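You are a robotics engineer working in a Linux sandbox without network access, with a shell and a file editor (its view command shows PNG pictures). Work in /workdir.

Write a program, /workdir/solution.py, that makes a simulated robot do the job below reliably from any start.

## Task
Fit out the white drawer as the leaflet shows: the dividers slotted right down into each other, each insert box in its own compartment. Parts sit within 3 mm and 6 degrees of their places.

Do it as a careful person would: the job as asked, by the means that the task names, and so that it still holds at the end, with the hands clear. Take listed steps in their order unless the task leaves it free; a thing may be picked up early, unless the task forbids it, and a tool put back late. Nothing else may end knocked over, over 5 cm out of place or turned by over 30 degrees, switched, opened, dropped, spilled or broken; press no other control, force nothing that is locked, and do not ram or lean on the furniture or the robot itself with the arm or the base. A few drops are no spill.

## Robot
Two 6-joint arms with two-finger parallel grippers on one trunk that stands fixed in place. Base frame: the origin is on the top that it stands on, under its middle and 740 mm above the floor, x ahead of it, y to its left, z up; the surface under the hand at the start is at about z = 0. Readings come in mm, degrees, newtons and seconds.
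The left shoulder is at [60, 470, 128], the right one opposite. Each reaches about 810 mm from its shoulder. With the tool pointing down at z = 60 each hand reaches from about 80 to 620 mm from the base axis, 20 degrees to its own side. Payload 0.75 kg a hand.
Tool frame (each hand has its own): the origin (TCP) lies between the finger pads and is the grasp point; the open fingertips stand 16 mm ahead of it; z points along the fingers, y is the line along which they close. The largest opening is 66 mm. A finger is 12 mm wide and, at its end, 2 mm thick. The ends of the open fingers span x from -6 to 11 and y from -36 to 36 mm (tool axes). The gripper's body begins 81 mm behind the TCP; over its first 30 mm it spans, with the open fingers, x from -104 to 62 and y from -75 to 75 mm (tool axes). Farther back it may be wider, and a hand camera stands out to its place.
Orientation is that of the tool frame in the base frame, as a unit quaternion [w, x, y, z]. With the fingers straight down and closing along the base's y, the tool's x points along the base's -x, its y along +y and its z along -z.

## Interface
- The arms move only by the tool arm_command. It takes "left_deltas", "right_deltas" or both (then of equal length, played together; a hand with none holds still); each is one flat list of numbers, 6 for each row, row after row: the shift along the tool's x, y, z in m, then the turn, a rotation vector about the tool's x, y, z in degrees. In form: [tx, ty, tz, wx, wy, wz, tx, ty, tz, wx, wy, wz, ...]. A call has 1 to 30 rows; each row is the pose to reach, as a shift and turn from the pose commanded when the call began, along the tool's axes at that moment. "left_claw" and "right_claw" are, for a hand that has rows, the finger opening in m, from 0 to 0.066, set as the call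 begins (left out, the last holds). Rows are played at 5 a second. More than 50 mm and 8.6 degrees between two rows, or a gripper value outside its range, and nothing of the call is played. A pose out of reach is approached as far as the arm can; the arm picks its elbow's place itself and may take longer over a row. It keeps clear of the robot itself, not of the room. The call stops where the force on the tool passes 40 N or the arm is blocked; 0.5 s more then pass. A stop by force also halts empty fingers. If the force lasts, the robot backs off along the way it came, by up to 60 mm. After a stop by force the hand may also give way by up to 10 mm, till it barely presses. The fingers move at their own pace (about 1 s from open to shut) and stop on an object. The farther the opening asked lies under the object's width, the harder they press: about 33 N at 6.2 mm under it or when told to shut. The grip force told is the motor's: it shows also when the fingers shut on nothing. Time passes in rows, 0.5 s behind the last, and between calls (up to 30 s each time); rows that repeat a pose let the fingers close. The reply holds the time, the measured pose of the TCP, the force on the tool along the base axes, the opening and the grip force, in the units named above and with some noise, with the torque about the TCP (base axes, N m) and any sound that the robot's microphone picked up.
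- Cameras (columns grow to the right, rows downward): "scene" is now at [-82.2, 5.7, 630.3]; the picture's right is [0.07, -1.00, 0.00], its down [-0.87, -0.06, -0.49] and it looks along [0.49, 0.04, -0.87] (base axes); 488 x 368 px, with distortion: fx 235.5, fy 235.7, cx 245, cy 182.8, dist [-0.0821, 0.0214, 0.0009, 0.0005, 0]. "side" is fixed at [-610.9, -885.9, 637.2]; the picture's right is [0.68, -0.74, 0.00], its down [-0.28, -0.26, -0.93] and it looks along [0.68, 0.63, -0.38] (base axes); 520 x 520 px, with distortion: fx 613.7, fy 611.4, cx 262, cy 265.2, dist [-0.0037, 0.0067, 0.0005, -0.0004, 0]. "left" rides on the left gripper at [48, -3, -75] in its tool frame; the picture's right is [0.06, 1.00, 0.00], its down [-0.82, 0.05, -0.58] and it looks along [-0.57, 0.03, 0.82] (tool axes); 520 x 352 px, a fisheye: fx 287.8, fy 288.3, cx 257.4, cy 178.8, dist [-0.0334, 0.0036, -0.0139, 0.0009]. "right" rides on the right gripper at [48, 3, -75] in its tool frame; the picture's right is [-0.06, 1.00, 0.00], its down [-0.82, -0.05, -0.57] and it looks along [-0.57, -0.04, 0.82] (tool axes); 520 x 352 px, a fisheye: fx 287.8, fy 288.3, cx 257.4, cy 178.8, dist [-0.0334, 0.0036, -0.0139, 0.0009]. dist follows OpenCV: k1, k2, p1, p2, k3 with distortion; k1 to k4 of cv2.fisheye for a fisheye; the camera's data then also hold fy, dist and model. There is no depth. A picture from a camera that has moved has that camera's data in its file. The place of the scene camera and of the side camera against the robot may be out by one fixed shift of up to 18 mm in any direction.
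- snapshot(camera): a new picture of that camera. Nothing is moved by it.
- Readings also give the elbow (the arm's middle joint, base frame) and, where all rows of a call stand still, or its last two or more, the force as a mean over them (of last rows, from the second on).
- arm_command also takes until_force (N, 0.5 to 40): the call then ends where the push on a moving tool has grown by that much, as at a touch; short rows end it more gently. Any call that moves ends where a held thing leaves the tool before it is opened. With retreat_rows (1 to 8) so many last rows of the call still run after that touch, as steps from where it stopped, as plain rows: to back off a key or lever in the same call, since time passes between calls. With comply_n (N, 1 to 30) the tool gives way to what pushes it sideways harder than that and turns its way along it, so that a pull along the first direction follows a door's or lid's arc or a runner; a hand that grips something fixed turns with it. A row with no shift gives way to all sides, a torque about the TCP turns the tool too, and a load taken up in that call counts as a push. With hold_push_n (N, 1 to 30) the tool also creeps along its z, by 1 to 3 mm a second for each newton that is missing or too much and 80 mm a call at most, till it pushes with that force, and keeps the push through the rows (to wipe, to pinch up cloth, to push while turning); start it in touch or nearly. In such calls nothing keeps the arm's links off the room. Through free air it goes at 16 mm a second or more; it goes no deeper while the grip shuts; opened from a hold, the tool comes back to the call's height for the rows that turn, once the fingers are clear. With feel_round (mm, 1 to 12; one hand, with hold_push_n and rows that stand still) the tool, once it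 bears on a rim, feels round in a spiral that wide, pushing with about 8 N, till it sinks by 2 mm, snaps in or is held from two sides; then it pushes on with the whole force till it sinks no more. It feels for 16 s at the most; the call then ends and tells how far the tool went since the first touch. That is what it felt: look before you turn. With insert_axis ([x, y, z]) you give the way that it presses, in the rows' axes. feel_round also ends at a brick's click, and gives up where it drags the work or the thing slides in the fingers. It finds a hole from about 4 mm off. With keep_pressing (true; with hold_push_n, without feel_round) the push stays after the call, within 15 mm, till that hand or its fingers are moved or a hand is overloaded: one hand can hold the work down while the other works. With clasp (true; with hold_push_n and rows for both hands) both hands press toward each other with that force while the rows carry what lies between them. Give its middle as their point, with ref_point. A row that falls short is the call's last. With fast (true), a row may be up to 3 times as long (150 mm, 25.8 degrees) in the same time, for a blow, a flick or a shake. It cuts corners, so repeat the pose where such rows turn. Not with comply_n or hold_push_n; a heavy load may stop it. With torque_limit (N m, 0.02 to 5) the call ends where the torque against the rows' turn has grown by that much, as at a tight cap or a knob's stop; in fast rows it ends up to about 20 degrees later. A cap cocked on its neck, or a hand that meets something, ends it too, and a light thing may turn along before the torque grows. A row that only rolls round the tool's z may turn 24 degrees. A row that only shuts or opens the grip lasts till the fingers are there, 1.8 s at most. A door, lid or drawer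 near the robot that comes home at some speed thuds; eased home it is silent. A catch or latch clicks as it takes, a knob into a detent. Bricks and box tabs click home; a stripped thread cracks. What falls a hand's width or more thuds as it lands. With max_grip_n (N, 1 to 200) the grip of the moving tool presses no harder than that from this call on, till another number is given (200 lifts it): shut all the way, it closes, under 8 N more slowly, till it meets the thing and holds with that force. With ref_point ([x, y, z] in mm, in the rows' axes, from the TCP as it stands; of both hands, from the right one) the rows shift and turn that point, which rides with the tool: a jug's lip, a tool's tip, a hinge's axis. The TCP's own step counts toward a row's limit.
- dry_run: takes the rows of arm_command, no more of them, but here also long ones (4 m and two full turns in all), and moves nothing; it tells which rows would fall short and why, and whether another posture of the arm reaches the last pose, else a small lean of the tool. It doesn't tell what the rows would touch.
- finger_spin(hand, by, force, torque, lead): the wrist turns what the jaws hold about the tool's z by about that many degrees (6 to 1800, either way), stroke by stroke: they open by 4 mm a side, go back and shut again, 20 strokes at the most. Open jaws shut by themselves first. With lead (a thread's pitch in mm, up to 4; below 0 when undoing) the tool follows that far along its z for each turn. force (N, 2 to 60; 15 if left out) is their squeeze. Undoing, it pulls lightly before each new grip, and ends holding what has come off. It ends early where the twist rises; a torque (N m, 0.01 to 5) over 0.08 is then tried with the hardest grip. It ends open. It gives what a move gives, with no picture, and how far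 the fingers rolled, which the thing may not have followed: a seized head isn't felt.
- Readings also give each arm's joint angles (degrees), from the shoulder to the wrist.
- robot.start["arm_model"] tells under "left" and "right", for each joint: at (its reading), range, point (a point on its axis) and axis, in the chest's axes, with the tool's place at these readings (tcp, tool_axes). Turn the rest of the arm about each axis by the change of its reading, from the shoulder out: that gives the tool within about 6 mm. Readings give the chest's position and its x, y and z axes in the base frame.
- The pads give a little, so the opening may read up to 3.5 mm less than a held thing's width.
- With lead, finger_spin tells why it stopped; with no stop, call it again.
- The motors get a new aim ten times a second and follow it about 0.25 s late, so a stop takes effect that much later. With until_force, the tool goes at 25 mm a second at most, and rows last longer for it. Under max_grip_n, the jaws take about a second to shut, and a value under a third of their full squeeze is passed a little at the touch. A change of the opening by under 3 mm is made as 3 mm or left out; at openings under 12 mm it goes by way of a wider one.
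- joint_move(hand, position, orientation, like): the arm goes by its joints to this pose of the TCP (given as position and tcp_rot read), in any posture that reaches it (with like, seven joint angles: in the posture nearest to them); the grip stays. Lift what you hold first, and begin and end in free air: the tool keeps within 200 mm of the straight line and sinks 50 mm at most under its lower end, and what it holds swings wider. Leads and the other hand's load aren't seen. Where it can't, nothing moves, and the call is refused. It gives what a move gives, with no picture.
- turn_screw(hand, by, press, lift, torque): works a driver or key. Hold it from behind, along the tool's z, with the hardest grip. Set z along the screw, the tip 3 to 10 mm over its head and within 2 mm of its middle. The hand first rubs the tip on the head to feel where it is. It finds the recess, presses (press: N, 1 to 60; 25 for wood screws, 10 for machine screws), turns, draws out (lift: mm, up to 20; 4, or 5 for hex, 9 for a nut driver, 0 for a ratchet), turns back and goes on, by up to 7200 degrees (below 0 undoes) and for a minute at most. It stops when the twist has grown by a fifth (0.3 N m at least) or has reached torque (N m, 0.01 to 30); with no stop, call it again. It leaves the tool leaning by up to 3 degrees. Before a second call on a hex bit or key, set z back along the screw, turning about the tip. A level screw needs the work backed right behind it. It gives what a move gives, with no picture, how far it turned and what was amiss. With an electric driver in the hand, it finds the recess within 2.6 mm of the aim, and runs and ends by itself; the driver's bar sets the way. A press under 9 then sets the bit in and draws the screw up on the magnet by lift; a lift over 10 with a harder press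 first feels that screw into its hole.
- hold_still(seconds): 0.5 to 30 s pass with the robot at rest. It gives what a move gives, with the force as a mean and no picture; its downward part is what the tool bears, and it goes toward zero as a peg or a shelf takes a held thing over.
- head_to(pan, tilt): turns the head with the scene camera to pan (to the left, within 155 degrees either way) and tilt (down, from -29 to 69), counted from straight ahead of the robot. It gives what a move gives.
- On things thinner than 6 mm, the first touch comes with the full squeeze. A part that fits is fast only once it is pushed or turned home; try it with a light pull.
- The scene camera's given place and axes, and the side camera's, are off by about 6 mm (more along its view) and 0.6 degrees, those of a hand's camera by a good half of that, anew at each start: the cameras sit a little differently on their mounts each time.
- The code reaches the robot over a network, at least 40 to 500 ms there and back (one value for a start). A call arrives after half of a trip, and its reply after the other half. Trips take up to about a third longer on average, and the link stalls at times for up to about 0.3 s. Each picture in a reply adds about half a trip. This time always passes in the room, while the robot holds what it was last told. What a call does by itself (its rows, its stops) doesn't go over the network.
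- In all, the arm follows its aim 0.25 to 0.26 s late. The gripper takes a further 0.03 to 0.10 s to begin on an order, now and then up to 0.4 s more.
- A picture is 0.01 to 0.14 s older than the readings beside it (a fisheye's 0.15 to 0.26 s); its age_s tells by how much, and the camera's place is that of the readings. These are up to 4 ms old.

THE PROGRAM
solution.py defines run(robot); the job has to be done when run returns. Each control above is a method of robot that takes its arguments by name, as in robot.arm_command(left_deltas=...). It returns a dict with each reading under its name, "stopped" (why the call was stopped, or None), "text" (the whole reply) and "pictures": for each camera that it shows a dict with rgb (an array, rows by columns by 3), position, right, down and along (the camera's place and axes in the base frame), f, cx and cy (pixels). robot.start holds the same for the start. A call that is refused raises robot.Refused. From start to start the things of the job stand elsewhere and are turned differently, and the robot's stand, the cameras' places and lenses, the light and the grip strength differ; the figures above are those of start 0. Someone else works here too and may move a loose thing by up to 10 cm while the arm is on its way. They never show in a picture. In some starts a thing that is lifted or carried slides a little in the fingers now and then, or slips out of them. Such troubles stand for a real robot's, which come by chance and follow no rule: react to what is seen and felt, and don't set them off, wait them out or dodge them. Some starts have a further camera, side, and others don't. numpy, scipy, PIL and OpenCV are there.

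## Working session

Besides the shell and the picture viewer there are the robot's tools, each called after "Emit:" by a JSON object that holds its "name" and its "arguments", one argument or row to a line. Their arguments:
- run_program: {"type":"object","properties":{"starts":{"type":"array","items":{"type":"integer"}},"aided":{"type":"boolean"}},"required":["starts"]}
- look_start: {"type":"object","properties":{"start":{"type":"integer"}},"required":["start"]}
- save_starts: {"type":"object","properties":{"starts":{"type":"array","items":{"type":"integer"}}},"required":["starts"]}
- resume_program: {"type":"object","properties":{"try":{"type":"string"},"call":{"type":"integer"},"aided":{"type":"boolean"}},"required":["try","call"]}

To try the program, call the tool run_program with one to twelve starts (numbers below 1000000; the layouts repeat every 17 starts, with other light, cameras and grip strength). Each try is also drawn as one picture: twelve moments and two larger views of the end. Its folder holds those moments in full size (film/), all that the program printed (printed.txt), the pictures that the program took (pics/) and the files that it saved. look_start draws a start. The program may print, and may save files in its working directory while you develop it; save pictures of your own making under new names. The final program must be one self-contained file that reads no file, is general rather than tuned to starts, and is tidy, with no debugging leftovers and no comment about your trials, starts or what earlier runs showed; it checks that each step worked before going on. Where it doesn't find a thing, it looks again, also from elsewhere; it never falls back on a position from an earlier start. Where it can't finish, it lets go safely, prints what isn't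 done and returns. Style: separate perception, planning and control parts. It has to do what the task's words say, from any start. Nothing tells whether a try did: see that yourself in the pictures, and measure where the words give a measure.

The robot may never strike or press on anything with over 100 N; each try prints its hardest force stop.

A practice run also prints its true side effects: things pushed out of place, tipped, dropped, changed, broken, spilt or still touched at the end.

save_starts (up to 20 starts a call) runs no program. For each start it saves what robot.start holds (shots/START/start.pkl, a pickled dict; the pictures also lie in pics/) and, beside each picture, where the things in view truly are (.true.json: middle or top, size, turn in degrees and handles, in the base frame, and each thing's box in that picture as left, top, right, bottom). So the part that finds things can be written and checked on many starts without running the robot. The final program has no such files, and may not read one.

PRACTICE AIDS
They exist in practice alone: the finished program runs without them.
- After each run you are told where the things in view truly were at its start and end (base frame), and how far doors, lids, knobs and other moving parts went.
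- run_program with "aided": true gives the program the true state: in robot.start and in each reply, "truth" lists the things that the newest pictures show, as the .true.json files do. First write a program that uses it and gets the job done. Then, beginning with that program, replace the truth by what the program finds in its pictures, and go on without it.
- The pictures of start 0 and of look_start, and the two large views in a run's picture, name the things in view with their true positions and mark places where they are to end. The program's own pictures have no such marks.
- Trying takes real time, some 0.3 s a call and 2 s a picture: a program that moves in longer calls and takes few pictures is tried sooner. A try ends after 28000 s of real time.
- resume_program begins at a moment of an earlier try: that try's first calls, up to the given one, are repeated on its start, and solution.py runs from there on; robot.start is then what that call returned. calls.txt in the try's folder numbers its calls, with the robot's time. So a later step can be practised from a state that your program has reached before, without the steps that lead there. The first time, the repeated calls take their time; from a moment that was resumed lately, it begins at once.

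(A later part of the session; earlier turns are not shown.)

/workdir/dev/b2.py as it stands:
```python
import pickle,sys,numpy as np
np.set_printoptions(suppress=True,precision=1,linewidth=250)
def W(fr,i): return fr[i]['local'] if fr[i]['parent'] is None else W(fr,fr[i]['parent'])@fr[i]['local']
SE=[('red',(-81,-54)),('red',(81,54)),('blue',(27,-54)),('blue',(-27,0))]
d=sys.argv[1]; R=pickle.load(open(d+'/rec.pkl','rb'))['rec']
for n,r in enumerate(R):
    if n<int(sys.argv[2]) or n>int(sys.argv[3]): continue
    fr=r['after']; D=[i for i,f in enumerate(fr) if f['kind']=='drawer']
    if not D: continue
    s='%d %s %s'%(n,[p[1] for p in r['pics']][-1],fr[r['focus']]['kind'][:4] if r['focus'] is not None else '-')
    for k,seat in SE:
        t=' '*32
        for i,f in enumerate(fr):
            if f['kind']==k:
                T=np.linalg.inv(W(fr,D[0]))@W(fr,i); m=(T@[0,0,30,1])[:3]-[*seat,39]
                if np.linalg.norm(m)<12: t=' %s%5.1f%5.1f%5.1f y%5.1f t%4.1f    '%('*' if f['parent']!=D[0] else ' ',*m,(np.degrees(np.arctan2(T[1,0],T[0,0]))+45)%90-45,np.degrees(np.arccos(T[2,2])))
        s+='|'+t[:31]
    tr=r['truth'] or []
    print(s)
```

View /workdir/view/a.png

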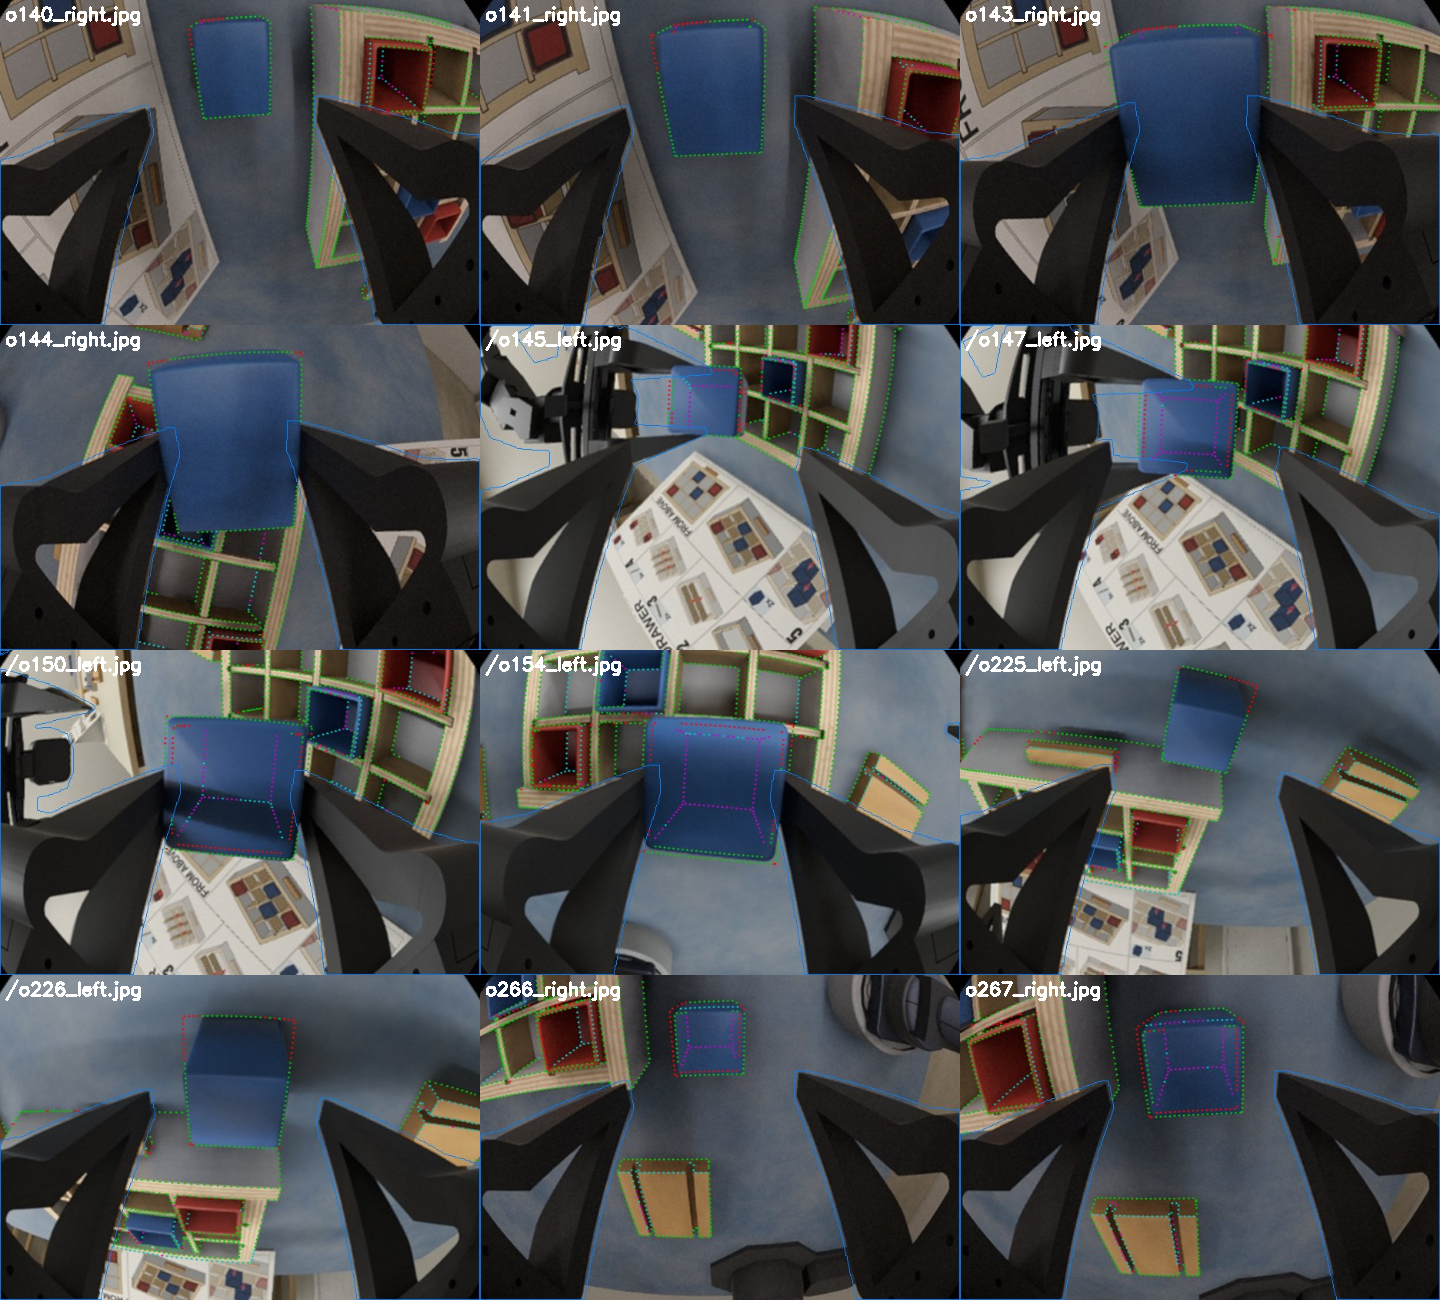

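```bash
cd /workdir && python3 dev/b2.py runs/025_start261 150 230 | awk 'NR%3==0'; for s in 253 259 260; do python3 dev/sum.py runs/025_start$s | grep -E "blue" | sed -E 's/<H[^>]*>//g'| cut -c1-260; python3 dev/b2.py runs/025_start$s 0 999 | tail -1; done; sed -n 215,240p src/f*.py; cat dev/x_drop.py dev/x_drop2.py dev/replay.py; ls shots | wc -l; find runs -name '*.png' -path '*pics*' | wc -l; df -h /workdir | tail -1
```

```text
152 470 blue|   -1.3  0.0 -1.1 y -1.0 t 0.8 |    1.0  2.1 -1.0 y  0.7 t 1.7 |                               |   -0.5  2.0 -0.4 y -0.3 t 2.1 
155 479 blue|   -1.4  0.0 -1.0 y -1.0 t 0.8 |    1.0  2.0 -0.7 y  0.8 t 1.7 | *  0.6  0.1  1.4 y -0.1 t 2.8 |   -0.6  2.0 -0.3 y -0.4 t 2.3 
158 491 blue|   -1.4  0.0 -0.8 y -0.9 t 0.8 |    0.8  1.9 -0.8 y  1.0 t 2.1 |    0.4  0.4 -0.6 y -0.5 t 1.0 |   -0.8  2.1 -0.3 y -0.2 t 2.5 
161 503 blue|   -1.4  0.0 -0.8 y -0.8 t 0.7 |    0.9  2.0 -0.7 y  1.1 t 2.2 |   -0.1 -0.2 -0.8 y -2.4 t 0.3 |   -0.9  2.1 -0.2 y -0.2 t 2.6 
164 516 draw|   -1.7  0.3  0.1 y -0.3 t 1.8 |    1.1  1.5 -0.4 y  1.4 t 2.2 |   -0.1 -0.1 -0.7 y -2.7 t 1.2 |   -0.7  3.2 -0.7 y  1.6 t 2.1 
167 524 blue|   -0.6  0.1 -1.7 y -1.3 t 2.3 |    0.5  1.5 -0.5 y  1.5 t 1.9 |   -0.1  1.4 -1.7 y -2.1 t 3.6 |    0.4  2.4 -1.8 y  1.0 t 1.3 
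170 532 blue|   -0.5  0.1 -1.6 y -1.2 t 2.2 |    0.2  1.2 -0.6 y  1.6 t 2.0 |   -0.4  1.8 -2.1 y -2.2 t 4.3 |                               
173 537 blue|   -0.5  0.1 -1.5 y -1.1 t 2.3 |    0.2  1.2 -0.8 y  1.7 t 2.3 |   -0.6  1.9 -2.4 y -2.3 t 4.5 |                               
176 546 blue|   -0.5 -0.1 -1.5 y -1.1 t 2.0 |    0.2  1.2 -0.8 y  1.8 t 2.3 |   -0.6  2.0 -2.6 y -2.2 t 4.9 |                               
179 558 blue|   -0.6 -0.2 -1.7 y -1.0 t 1.7 |    0.2  1.3 -1.0 y  1.8 t 2.2 |   -1.4  2.0 -1.3 y -2.1 t 5.5 |   -0.5 -0.8 -1.4 y  0.1 t 1.4 
182 570 blue|   -0.7 -0.3 -1.5 y -0.9 t 1.6 |    0.3  1.2 -1.1 y  1.8 t 2.2 |   -1.6  2.1 -1.0 y -2.1 t 5.9 |    0.7 -0.7 -1.6 y -0.1 t 1.2 
185 576 blue|   -0.8  0.1 -1.0 y -1.2 t 1.4 |    0.5  1.8 -0.8 y  1.0 t 2.2 |   -1.4  1.9 -1.3 y -2.2 t 5.6 |    0.4 -0.6 -0.8 y -0.0 t 0.9 
188 583 draw|   -0.9  0.1 -1.0 y -1.2 t 1.4 |    0.7  1.8 -0.8 y  0.8 t 2.2 |                               |    0.4 -0.6 -0.8 y -0.0 t 0.8 
191 590 blue|   -1.1  0.2 -1.2 y -1.1 t 1.4 |    0.7  2.0 -0.9 y  0.8 t 2.1 |                               |    0.2 -0.7 -0.8 y -0.1 t 1.1 
194 599 blue|   -1.3  0.2 -1.1 y -1.1 t 1.2 |    0.9  2.3 -0.9 y  1.1 t 2.1 | *  0.1  0.6  2.0 y -0.1 t 0.1 |    0.0 -0.8 -0.5 y -0.1 t 1.2 
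197 611 blue|   -1.5  0.2 -1.0 y -0.8 t 1.1 |    1.2  3.6 -1.7 y  1.3 t 1.9 |   -0.7  0.7 -1.1 y  0.2 t 1.4 |   -0.9 -0.8 -0.3 y -0.5 t 1.7 
200 624 blue|   -1.7  0.2 -1.2 y -0.8 t 0.8 |    1.4  4.1 -2.3 y  1.0 t 1.8 |    0.1  2.1 -1.3 y  0.2 t 1.1 |   -1.3 -0.6 -0.4 y -0.5 t 2.3 
203 634 blue|   -1.7  0.2 -1.1 y -0.9 t 0.8 |    1.5  4.5 -1.9 y  1.0 t 2.0 | *  0.2 -0.1  2.3 y -0.1 t 2.8 |   -1.5 -0.8  0.1 y -0.5 t 2.5 
206 644 red|   -1.6  0.2 -1.4 y -0.8 t 0.7 |    1.0  2.4 -2.1 y  1.3 t 2.0 |    0.3 -0.0 -0.9 y -0.2 t 0.8 |   -1.6 -0.6 -0.3 y -0.4 t 2.9 
209 652 red|   -1.6  0.2 -1.4 y -0.8 t 0.7 |                               |    0.3 -0.1 -0.7 y -0.3 t 0.8 |   -1.3 -0.8 -0.3 y -0.4 t 2.9 
212 657 red|   -1.5  0.0 -1.2 y -0.9 t 0.7 |                               |    0.3 -0.0 -0.5 y -0.4 t 0.8 |   -0.9 -1.0 -0.6 y  0.0 t 2.8 
215 666 red|   -1.5 -0.0 -1.1 y -1.0 t 0.5 |                               |    0.2 -0.0 -0.3 y -0.4 t 0.8 |   -0.8 -1.0 -0.6 y  0.3 t 3.0 
218 677 red|   -1.4 -0.1 -1.1 y -1.1 t 0.5 |   -0.1  0.5 -1.0 y  0.1 t 0.5 |    0.1  0.0 -0.2 y -0.4 t 0.8 |   -0.8 -1.0 -0.7 y  0.4 t 3.0 
221 688 red|   -1.7 -0.2 -0.7 y -1.3 t 0.2 | *  0.4  0.7  3.3 y -0.2 t 0.1 |    0.0  0.0 -0.1 y -0.2 t 0.9 |   -0.7 -1.1 -0.8 y  0.7 t 3.2 
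224 699 long|   -1.9 -0.3 -0.2 y -1.3 t 0.4 |    0.7 -0.5  0.1 y  0.5 t 0.6 |    0.6 -0.2 -0.4 y -0.3 t 1.5 |   -0.6  0.2 -0.5 y  1.2 t 2.5 
[378 560s] blue R s0 l0:aa.| 39/42 18/20 2 => 0.8 0.1 -0.9 0.4 -1.3 -0.2 {414 ! adjust 0.12 49.00}aa 3 => -0.5 -0.9 -0.7 0.2 -1.3 0.3
[430 642s] blue L s0 l20:  a a ... |  39 18 7 5 => 0.3 0.8 -0.2 -0.1 -0.7 0.6 {470 ! adjust 0.92 49.00}aa 2 2 => 0.0 -0.5 -0.1 -0.1 -0.2 -0.5 END 753s real 912.87
162 495 draw|   -0.3 -1.0 -0.2 y  1.8 t 1.0 |    0.5  0.3  0.3 y  0.2 t 0.4 |    0.7  0.2 -0.3 y -0.1 t 0.5 |   -0.9 -0.9  0.5 y  0.9 t 0.6 
[358 645s] blue L s0 l0:  a a {367 STOP/SOUND stopped in row 7 (left hand): the held thing left the tool; the commanded pose is now the measured one None} {367 TROUBLE stopped in row 7 (left hand): the held thing left the tool; the commanded pose is now the me
[382 717s] blue R s0 l20: aaa ... | 34 15 4 => 0.4 -0.4 0.2 0.0 -0.5 -0.3 {422 ! adjust 0.50 49.00}aa a 1/3 2/3 => -0.1 -0.5 0.1 0.5 -0.3 -0.9 {444 ! refit}
[444 813s] blue L s0 l0: aa   . |  41 18 2  => -0.7 -0.7 -1.2 -1.0 0.3 0.6 {480 ! adjust 0.55 49.00}aa  2  => 1.2 0.7 -1.0 -0.7 0.2 0.1
[496 906s] blue L HANDOVER  <N163 .54/.83 .54/.83 .54/.83> a a 
[511 943s] blue R s0 l20:aaaa  ... . | 40 17 4 => -0.5 1.5 0.1 0.3 0.5 -2.1 {556 ! adjust 1.42 49.00}aa 1 => 0.3 -0.0 -0.1 0.1 0.6 -0.3 END 1071s real 1141.19
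189 579 draw|   -0.0 -1.6  0.4 y -0.1 t 1.2 |   -0.2 -0.8 -0.7 y -0.6 t 1.9 |    0.4  0.6 -0.5 y -0.3 t 0.7 |   -1.3  0.9 -0.6 y -0.7 t 0.3 
[380 578s] blue L s0 l0: <N126 .06/.06 .06/.06 .23/.23> <N127 .05/.78 .05/.78 .37/.86> {386 TROUBLE the blue insert box is not seen where it should be} <N128 .00/.00 .00/.00 .00/.00> <N129 .00/.00 .00/.00 .00/.00> <N130 .00/.00 .00/.00 .00/.00> {393 ! found bl
[399 637s] blue R s0 l0:aa  . | 39 18  1 => -1.3 0.6 -0.5 -0.2 0.2 -0.1 {434 ! adjust 1.33 48.00}aa 3  3  3  3 => -0.2 1.7 0.3 0.2 0.4 0.6
[459 727s] blue L s0 l0:aa . |  39 19 7 => -0.7 -1.5 -0.3 -0.4 -0.1 0.1 {496 ! adjust 1.49 48.00}aa 1 2 => -1.0 0.8 0.2 0.3 -0.3 0.7 END 840s real 971.34
173 521 draw|   -0.0  1.2 -0.2 y  0.6 t 1.1 |   -0.4  0.8 -0.4 y  1.3 t 0.9 |   -2.9  0.5  0.3 y  0.6 t 1.2 |   -1.1  0.2  0.2 y  0.7 t 0.4 

    def weigh(fit):
        return (not any(other.contains(root.middle) for other in others)) * fit.in_view().sum() ** 0.3

    merit, support, found = best_fit(belief, views, others, group, candidates,
                                     spread(8, TURNS[root.kind].step / 3) * STANDING, weigh)
    note('search', root.kind, merit, support)
    return found if support > 0.7 and merit > 0.35 else None


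def find_fallen(belief, views, others, part, nests):
    """The same for a part that may lie any way up, on anything."""
    traces = Traces(views, others, part.kind)
    candidates = traces.poses() + nests
    most = traces.score(candidates @ inverse(traces.centring)).max()
    if most < 100:
        return None

    def weigh(fit):
        middle = (part.local @ inverse(traces.centring))[None]
        likely = (abs(traces.hover(middle)[0]) < 25) * (1.25 if tilt_of(part.local) < 10 else 1.0)
        return likely * np.clip(traces.score(middle)[0] / most + 0.3, 0, 1) * max(fit.evidence(), 0) ** 0.3

    merit, support, found = best_fit(belief, views, others, [part], candidates, spread(5, 7), weigh)
    note('search', part.kind, merit, support, most)
    return found if support > 0.7 and merit > 0.4 else None


_take=Handling.take; _X={'n':0,'done':[]}
def _tk(self):
    src=self.part.parent; _take(self)
    rng=_X.setdefault('rng',np.random.default_rng(int(abs(self.worker.robot.start['left_position'][0])*10)+_SEED))
    if isinstance(src,Hand) or self.part in _X['done']: return
    _X['done'].append(self.part)
    if _X['n']>=_MAXN: raise RuntimeError('enough')
    if rng.random()>_P[self.part.kind]: return
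    _X['n']+=1; f=rng.choice(_F)*rng.uniform(.7,1.1)
    if f:
        self.worker.park(self.worker.other(self.arm))
        self.arm.glide(pose((self.world.drawer.middle-self.part.middle)*(f,f,0))@self.hand.world)
    note('! DROP',f); self.arm.grip(self.hand.opening+6); raise Trouble('test drop')
Handling.take=_tk
_SEED=5; _MAXN=2; _P=dict(long=.6,short=.5,red=.8,blue=1); _F=[0,.03,.08,.15,.3,.6,1]


_take=Handling.take; _X={'done':[],'deny':0}
def _tk(self):
    src=self.part.parent; y=self.part.local[1,3]; _take(self); k=self.part.kind
    rng=_X.setdefault('rng',np.random.default_rng(int(abs(self.worker.robot.start['left_position'][0])*10)))
    if isinstance(src,Hand) or k in _X['done'] or k=='blue': return
    if k in DIVIDERS:
        if src is None or abs(y)<10: return
        step=src.world[:3,1]*np.sign(y)*rng.uniform(8,26)
        self.arm.glide(pose(step)@self.hand.world)
    else:
        self.arm.glide(self.hand.world@turn(Y,-35)); _X['deny']=rng.random()<.6
    _X['done'].append(k)
    note('! DROP'); self.arm.grip(self.hand.opening+6); raise Trouble('test drop')
Handling.take=_tk
_ph=plan_handover
def plan_handover(*a):
    if _X['deny']: _X['deny']=0; return None
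    return _ph(*a)
exec(open('/workdir/dev/common.py').read())
class Run:
    def __init__(s,d): s.d=d; s.R=pickle.load(open(d+'/rec.pkl','rb')); s.rec=s.R['rec']
    def picture(s,name,number):
        data=dict(s.R['calls'][number-1][2]['pictures'][name])
        k=[i for i,c in enumerate(s.R['calls']) if c[2].get('pictures')].index(number-1)
        fs=[f for f in sorted(glob.glob(s.d+'/pics/*.png'),key=lambda f:int(f.split('/')[-1].split('_')[0])) if int(f.split('/')[-1].split('_')[0])>0]
        assert fs[k].endswith(name+'.png'),(fs[k],name)
        data['rgb']=cv2.imread(fs[k])[...,::-1]; return Picture(data)
    def world(s,i,after=False):
        r=s.rec[i]; st=r['state']; W=World(s.R['start']); fr=[]
        FS=r['after'] if after else st['frames']
        for f in FS:
            if 'name' in f: x=W.hands[f['name']]; x.motors,x.error,x.opening,x.local=f['motors'],f['error'],f['opening'],f['local']
            else: x=Frame(f['local'],None,f['kind'])
            fr.append(x)
        for x,f in zip(fr,FS): x.parent=None if f['parent'] is None else fr[f['parent']]
        W.cameras=dict(zip(st['cams'],fr[2:])); W.things=[x for x in fr if x.kind]; W.missing=[]; W.plan={"red":[(-81,-54),(81,54)],"blue":[(27,-54),(-27,0)]}; W.drawer,W.leaflet=[(W.of_kind(k)+[None])[0] for k in('drawer','leaflet')]
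        W.belief.frames=[fr[k] if k is not None else Frame(pose()) for k in st['bf']]; W.belief.covariance=st['cov'].copy()
        return W,[W.view(n,s.picture(n,k)) for n,k in r['pics']],fr[r['focus']] if r['focus'] is not None else None
77
0
/dev/vda        252G  4.2G   77G   6% /
```

```bash
cd /workdir && ls && ls src dev && wc -l src/*.py && cat dev/final.sh dev/b.sh dev/ed.py
```

```text
dev
old
pics
runs
shots
solution.py
src
start0
view
dev:
a1.py
a2.py
a3.py
a4.py
b.sh
b1.py
b2.py
common.py
e1.py
e2.py
e3.py
e4.py
ed.py
explib.py
f1.py
f2.py
final.sh
fing.py
fing2.py
flat.py
g2.py
geo.py
i1.py
joints.py
k1.py
k2.py
lag.py
lag2.py
lag3.py
lay.py
measure.py
mock.py
mont.py
mounts.pkl
p1.py
p2.py
r1.py
r2.py
replay.py
s024.py
s1.py
s10.py
s11.py
s2.py
s3.py
s4.py
s5.py
s6.py
s7.py
s8.py
s9.py
score.py
sheet.png
stats.py
suffix.py
sum.py
t1.py
t2.py
t3.py
t4.py
t5.py
t6.py
t7.py
t8.py
tt.py
x1.py
x_adjust.py
x_drop.py
x_drop2.py
x_dry.py

src:
a_geom.py
b_picture.py
c_shapes.py
d_fit.py
e_hand.py
f_survey.py
g_world.py
h_plan.py
i_arm.py
j_job.py
   148 src/a_geom.py
    58 src/b_picture.py
   218 src/c_shapes.py
   323 src/d_fit.py
   108 src/e_hand.py
   280 src/f_survey.py
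   226 src/g_world.py
   309 src/h_plan.py
   163 src/i_arm.py
   482 src/j_job.py
  2315 total
#!/usr/bin/env bash
cd /workdir; cat src/*.py | grep -vE '^\s*note(_fit)?\(' > ${1:-solution.py}
#!/bin/bash
cd /workdir; cat src/*.py $1 dev/suffix.py > solution.py; python -c "import ast;ast.parse(open('solution.py').read())"
def sub(f,a,b):
    import glob
    f=glob.glob('/workdir/src/'+f+'*')[0] if len(f)==1 else f
    s=open(f).read(); assert s.count(a)==1,(f,a,s.count(a)); open(f,'w').write(s.replace(a,b))
```

```bash
cd /workdir && cat src/g*.py
```

```text
# ======================================================================
# Perception: the picture of the world that the program keeps
# ======================================================================

IN_GRIP = np.array([1, 0.06, 1, 0.03, 1, 0.02])      # what may vary of a part between the fingers, in the tool's axes


class World:
    """The hands, the cameras and the things, with what is known of their places."""

    JOINT_DOUBT = np.radians([0.8, 0.8, 1.2, 3.0, 3.0, 3.0])
    JOINT_DRIFT = np.radians([0.25, 0.45, 0.45, 0.65, 0.65, 0.5])       # over a radian of travel
    SEEN, CLEARLY_SEEN = 0.55, 0.82       # shares of a thing's edges that have to be found
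    MOVED = 150.0       # how far from its last place a standing thing is looked for

    def __init__(self, start):
        self.belief, self.things, self.hands, self.cameras = Belief(), [], {}, {}
        for name in HANDS:
            hand = self.hands[name] = Hand(name, Chain(start["arm_model"][name], np.round(start["chest position"])))
            hand.read(start)
            self.belief.reset(hand, self.JOINT_DOUBT)
        self.drawer, self.leaflet = Frame(pose(), kind="drawer"), Frame(pose(), kind="leaflet")
        self.missing, self.plan = [self.drawer, self.leaflet], None
        self.met, self.missed, self.failed_grips = set(), set(), []
        for kind, slots in HOLDER_SLOTS.items():
            holder = Frame(pose(), kind=kind + " holder")
            self.missing += [holder] + [Frame(pose((0, y, HOLDER_FLOOR)), holder, kind) for y in slots]
        self.missing += [Frame(pose(), kind=kind) for kind in BOXES * 2]
        for thing in self.missing:
            self.belief.reset(thing, spread((1, 0.4, 0.05), (1, 0.05, 0.3)))

    def read(self, reply):
        for hand in self.hands.values():
            before = hand.motors
            hand.read(reply)
            travel = np.linalg.norm(hand.motors - before)
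            self.belief.loosen(hand, self.JOINT_DRIFT * (0.03 + min(travel, 1.0)))

    def of_kind(self, *kinds):
        return [thing for thing in self.things if thing.kind in kinds]

    def riders(self, frame):
        return [thing for thing in self.things if thing.rides_on(frame)]

    def standing(self):
        return [thing for thing in self.things if not isinstance(thing.parent, Hand)]

    def balls(self, hand):
        return arm_balls(hand.chain, hand.joints, hand.opening)

    def mount_camera(self, hand, shots):
        """Places a hand's camera from (picture, opening) pairs, the last of them taken just now."""
        given = inverse(hand.chain.forward(hand.motors)) @ shots[-1][0].given
        mount, support = fit_mount(given, shots)
        note('mount', support)
        if support > 0.4:
            self.cameras[hand.name] = Frame(mount, hand)
        return hand.name in self.cameras

    def view(self, name, picture):
        if name not in self.cameras:
            self.cameras[name] = Frame(picture.given)
            self.belief.reset(self.cameras[name], spread(10, 0.6))
        view = View(picture, self.cameras[name])
        for hand in self.hands.values():
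            own = hand.name == name
            view.hidden |= finger_mask(view, hand.world, hand.opening) if own else ball_mask(view, self.balls(hand))
        return view

    def blur(self, view, thing):
        """How many pixels a thing may be off in a view (one standard deviation)."""
        points = np.repeat(apply(thing.world, thing.shape.corners), 2, 0)
        _, _, gain = view.across(points, np.tile(view.camera.world[:3, :2].T, (8, 1)), thing.shape.grain)
        frames = [frame for frame in self.belief.frames if thing.rides_on(frame) or view.camera.rides_on(frame)]
        J = np.hstack([view.slopes(frame, points, gain, [thing] * len(points)) for frame in frames])
        return np.sqrt(np.quantile(((J @ self.belief.doubt(*frames)) * J).sum(1), 0.75))

    def shake(self, thing, shift, degrees):
        """Allows for a thing having shifted and turned in the ways that its footing, or the grip, leaves open."""
        if isinstance(thing.parent, Hand):
            self.belief.loosen(thing, spread(shift, degrees) * IN_GRIP, inverse(thing.local) @ backed(FINGERTIPS, 5))
        else:
            stands = thing.parent is None and not thing.fallen
            self.belief.loosen(thing, spread(shift, degrees) * (STANDING if stands else 1))

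    def track(self, views, focus):
        """Refines everything from new views, searching ever more widely for `focus`. Tells whether it is there."""
        tracked = [focus] + [thing for thing in self.standing() if thing not in (focus, self.leaflet)]
        for thing in tracked:
            if thing.parent is None:
                self.shake(thing, 0.15, 0.08)
        start, results = self.belief.save(), []
        for surprise in (0, 1, 3):
            self.belief.restore(start)
            for thing in filter(focus.rides_on, self.things):
                loose = thing.kind in PARTS and thing.parent not in self.things
                self.shake(thing, *np.multiply(surprise, (4, 4) if loose else (1.5, 0.8)))
            for hand in self.hands.values():
                self.belief.loosen(hand, self.JOINT_DRIFT * surprise / 2)
            blur = max(self.blur(view, focus) for view in views)
            if blur > 7 or surprise > 1:
                fit = self.belief.fit(views, self.things, tracked, (14, 10, 4, 3), slide=44 + 8 * surprise)
            else:
                fit = self.belief.fit(views, self.things, tracked, (14, 7, 3, 3) if blur > 2 else (7, 3, 3))
            note_fit(fit, focus, blur)
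            if fit.support(focus) > self.SEEN + 0.04 * surprise:
                results.append((fit.support(focus) + fit.support() - 0.05 * surprise, self.belief.save()))
            if min(fit.support(focus), fit.support()) > self.CLEARLY_SEEN:
                break
        self.belief.restore(max(results, key=lambda result: result[0])[1] if results else start)
        return bool(results)

    def realign(self, view, part):
        """Sets a fallen divider right by its slots, and tells whether that was needed."""
        move = misplaced_slots(view, self.things, part) if part.fallen and part.kind in DIVIDERS else None
        if move is not None:
            part.local = part.local @ move
            self.belief.reset(part, spread(2, 2))
            self.track([view], part)
        return move is not None

    def lose(self, thing):
        lost = self.riders(thing)
        self.missing += lost
        self.things = [other for other in self.things if other not in lost]
        thing.attach(None)

    def admit(self, thing):
        self.things += [other for other in self.missing if other.rides_on(thing)]
        self.missing = [other for other in self.missing if other not in self.things]
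        self.met.update(self.things)

    def miss(self, thing):
        """Gives up a standing thing that is not seen. Of a divider in its holder, the holder is doubted first."""
        if thing in self.standing():
            in_holder = thing.parent in self.of_kind(thing.kind + " holder")
            self.lose(thing.parent if in_holder and thing not in self.missed else thing)
            self.missed.add(thing)

    def take_stock(self, view):
        """Counts as missing whatever stood on the table and is no longer where it was."""
        loose = [thing for thing in self.things if thing.parent is None]
        for thing in loose:
            self.shake(thing, 1.0, 0.4)
        if loose:
            fit = self.belief.fit([view], self.things, self.of_kind(*TURNS, *DIVIDERS), (5, 3, 3))
            note('stock', *['%s %.2f' % (thing.kind, fit.support(thing)) for thing in self.things])
            for thing in loose:
                if fit.support(*self.riders(thing)) < (self.SEEN if thing.kind in PARTS else self.CLEARLY_SEEN):
                    self.lose(thing)

    def inspect(self, views):
        """Counts as missing, and returns, what close views of the drawer should show and don't."""
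        parts = [thing for thing in self.things if thing.parent is self.drawer]
        for part in parts:
            self.shake(part, 0.5, 0.4)
        fit = self.belief.fit(views, self.things, [self.drawer] + parts, (7, 3, 3))
        note('inspect', fit.support(self.drawer), *['%s %.2f/%d z%.1f' % (p.kind[0], fit.support(p), fit.in_view(p).sum(), p.local[2, 3] - FLOOR) for p in parts])
        usual = fit.support(self.drawer)
        faint = [self.drawer] if usual < self.SEEN else [part for part in parts if fit.support(part) < usual - 0.45]
        gone = [thing for thing in faint if fit.in_view(thing).sum() > 5]
        for thing in gone:
            self.lose(thing)
        return gone

    def wanted(self):
        """The missing things, the parts last, but for those that ride on another."""
        return sorted((thing for thing in self.missing if thing.parent is None), key=lambda thing: thing.kind in PARTS)

    def seats(self, kind):
        """Where the parts of a kind belong, in the drawer's frame."""
        if kind in BOXES:
            return [pose((x, y, FLOOR)) for x, y in self.plan[kind]]
        if kind == "long":
            return [pose((0, y, FLOOR)) for y in LONG_AT]
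        return [on_table(x, 0, 90, FLOOR) for x in SHORT_AT]

    def nests(self, part):
        """The free slots and seats that a part may have dropped into."""
        nests = [holder.world @ pose((0, y, HOLDER_FLOOR))
                 for holder in self.of_kind(part.kind + " holder") for y in HOLDER_SLOTS[part.kind]]
        if self.plan and self.drawer in self.things:
            nests += [self.drawer.world @ seat for seat in self.seats(part.kind)]
        return [nest for nest in nests if all(gap(nest, other.world)[0] > 15 for other in self.of_kind(part.kind))]

    def guess(self, view, part):
        """Where a view suggests that a missing part is."""
        return apply(Traces([view], self.things, part.kind).poses()[0], part.shape.extent.mean(0))

    def search(self, views, thing, fallen=False):
        """Looks for a missing thing, with what rides on it, and tells whether it is found."""
        if thing is self.leaflet:
            found = find_leaflet(self.belief, views[0], thing)
        elif fallen:
            found = find_fallen(self.belief, views, self.things, thing, self.nests(thing))
        else:
            group = [thing] + [other for other in self.missing if other.parent is thing]
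            found = find_standing(self.belief, views, self.things, group, self.MOVED if thing in self.met else np.inf)
        if found:
            self.belief.restore(found)
            self.admit(thing)
            if thing is self.leaflet:
                thing.attach(self.cameras["scene"])       # it shares that camera's corrections
            if fallen:
                self._settle(views[0], thing)
            note('! found' if fallen else 'found', thing.kind, thing.middle, yaw_of(thing.world), tilt_of(thing.world))
        return bool(found)

    def _settle(self, view, part):
        """Works out how, and in what, a part that has been found again rests."""
        part.local = above(part.local, max(0, -apply(part.local, part.shape.corners)[:, 2].min()))
        part.fallen = tilt_of(part.local) > 10
        self.realign(view, part)
        hosts = [thing for thing in self.of_kind("drawer", part.kind + " holder") if thing.contains(part.local[:3, 3])]
        part.attach(hosts[0] if hosts and not part.fallen else None)
        self.belief.reset(part, spread(2, 2))

    def read_leaflet(self, view):
        """Reads the plan, unless that is known; tells whether it is now."""
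        if self.plan is None:
            self.lose(self.leaflet)
            if self.search([view], self.leaflet):
                self.plan = read_plan(view, self.things, self.leaflet)
        return self.plan is not None
```

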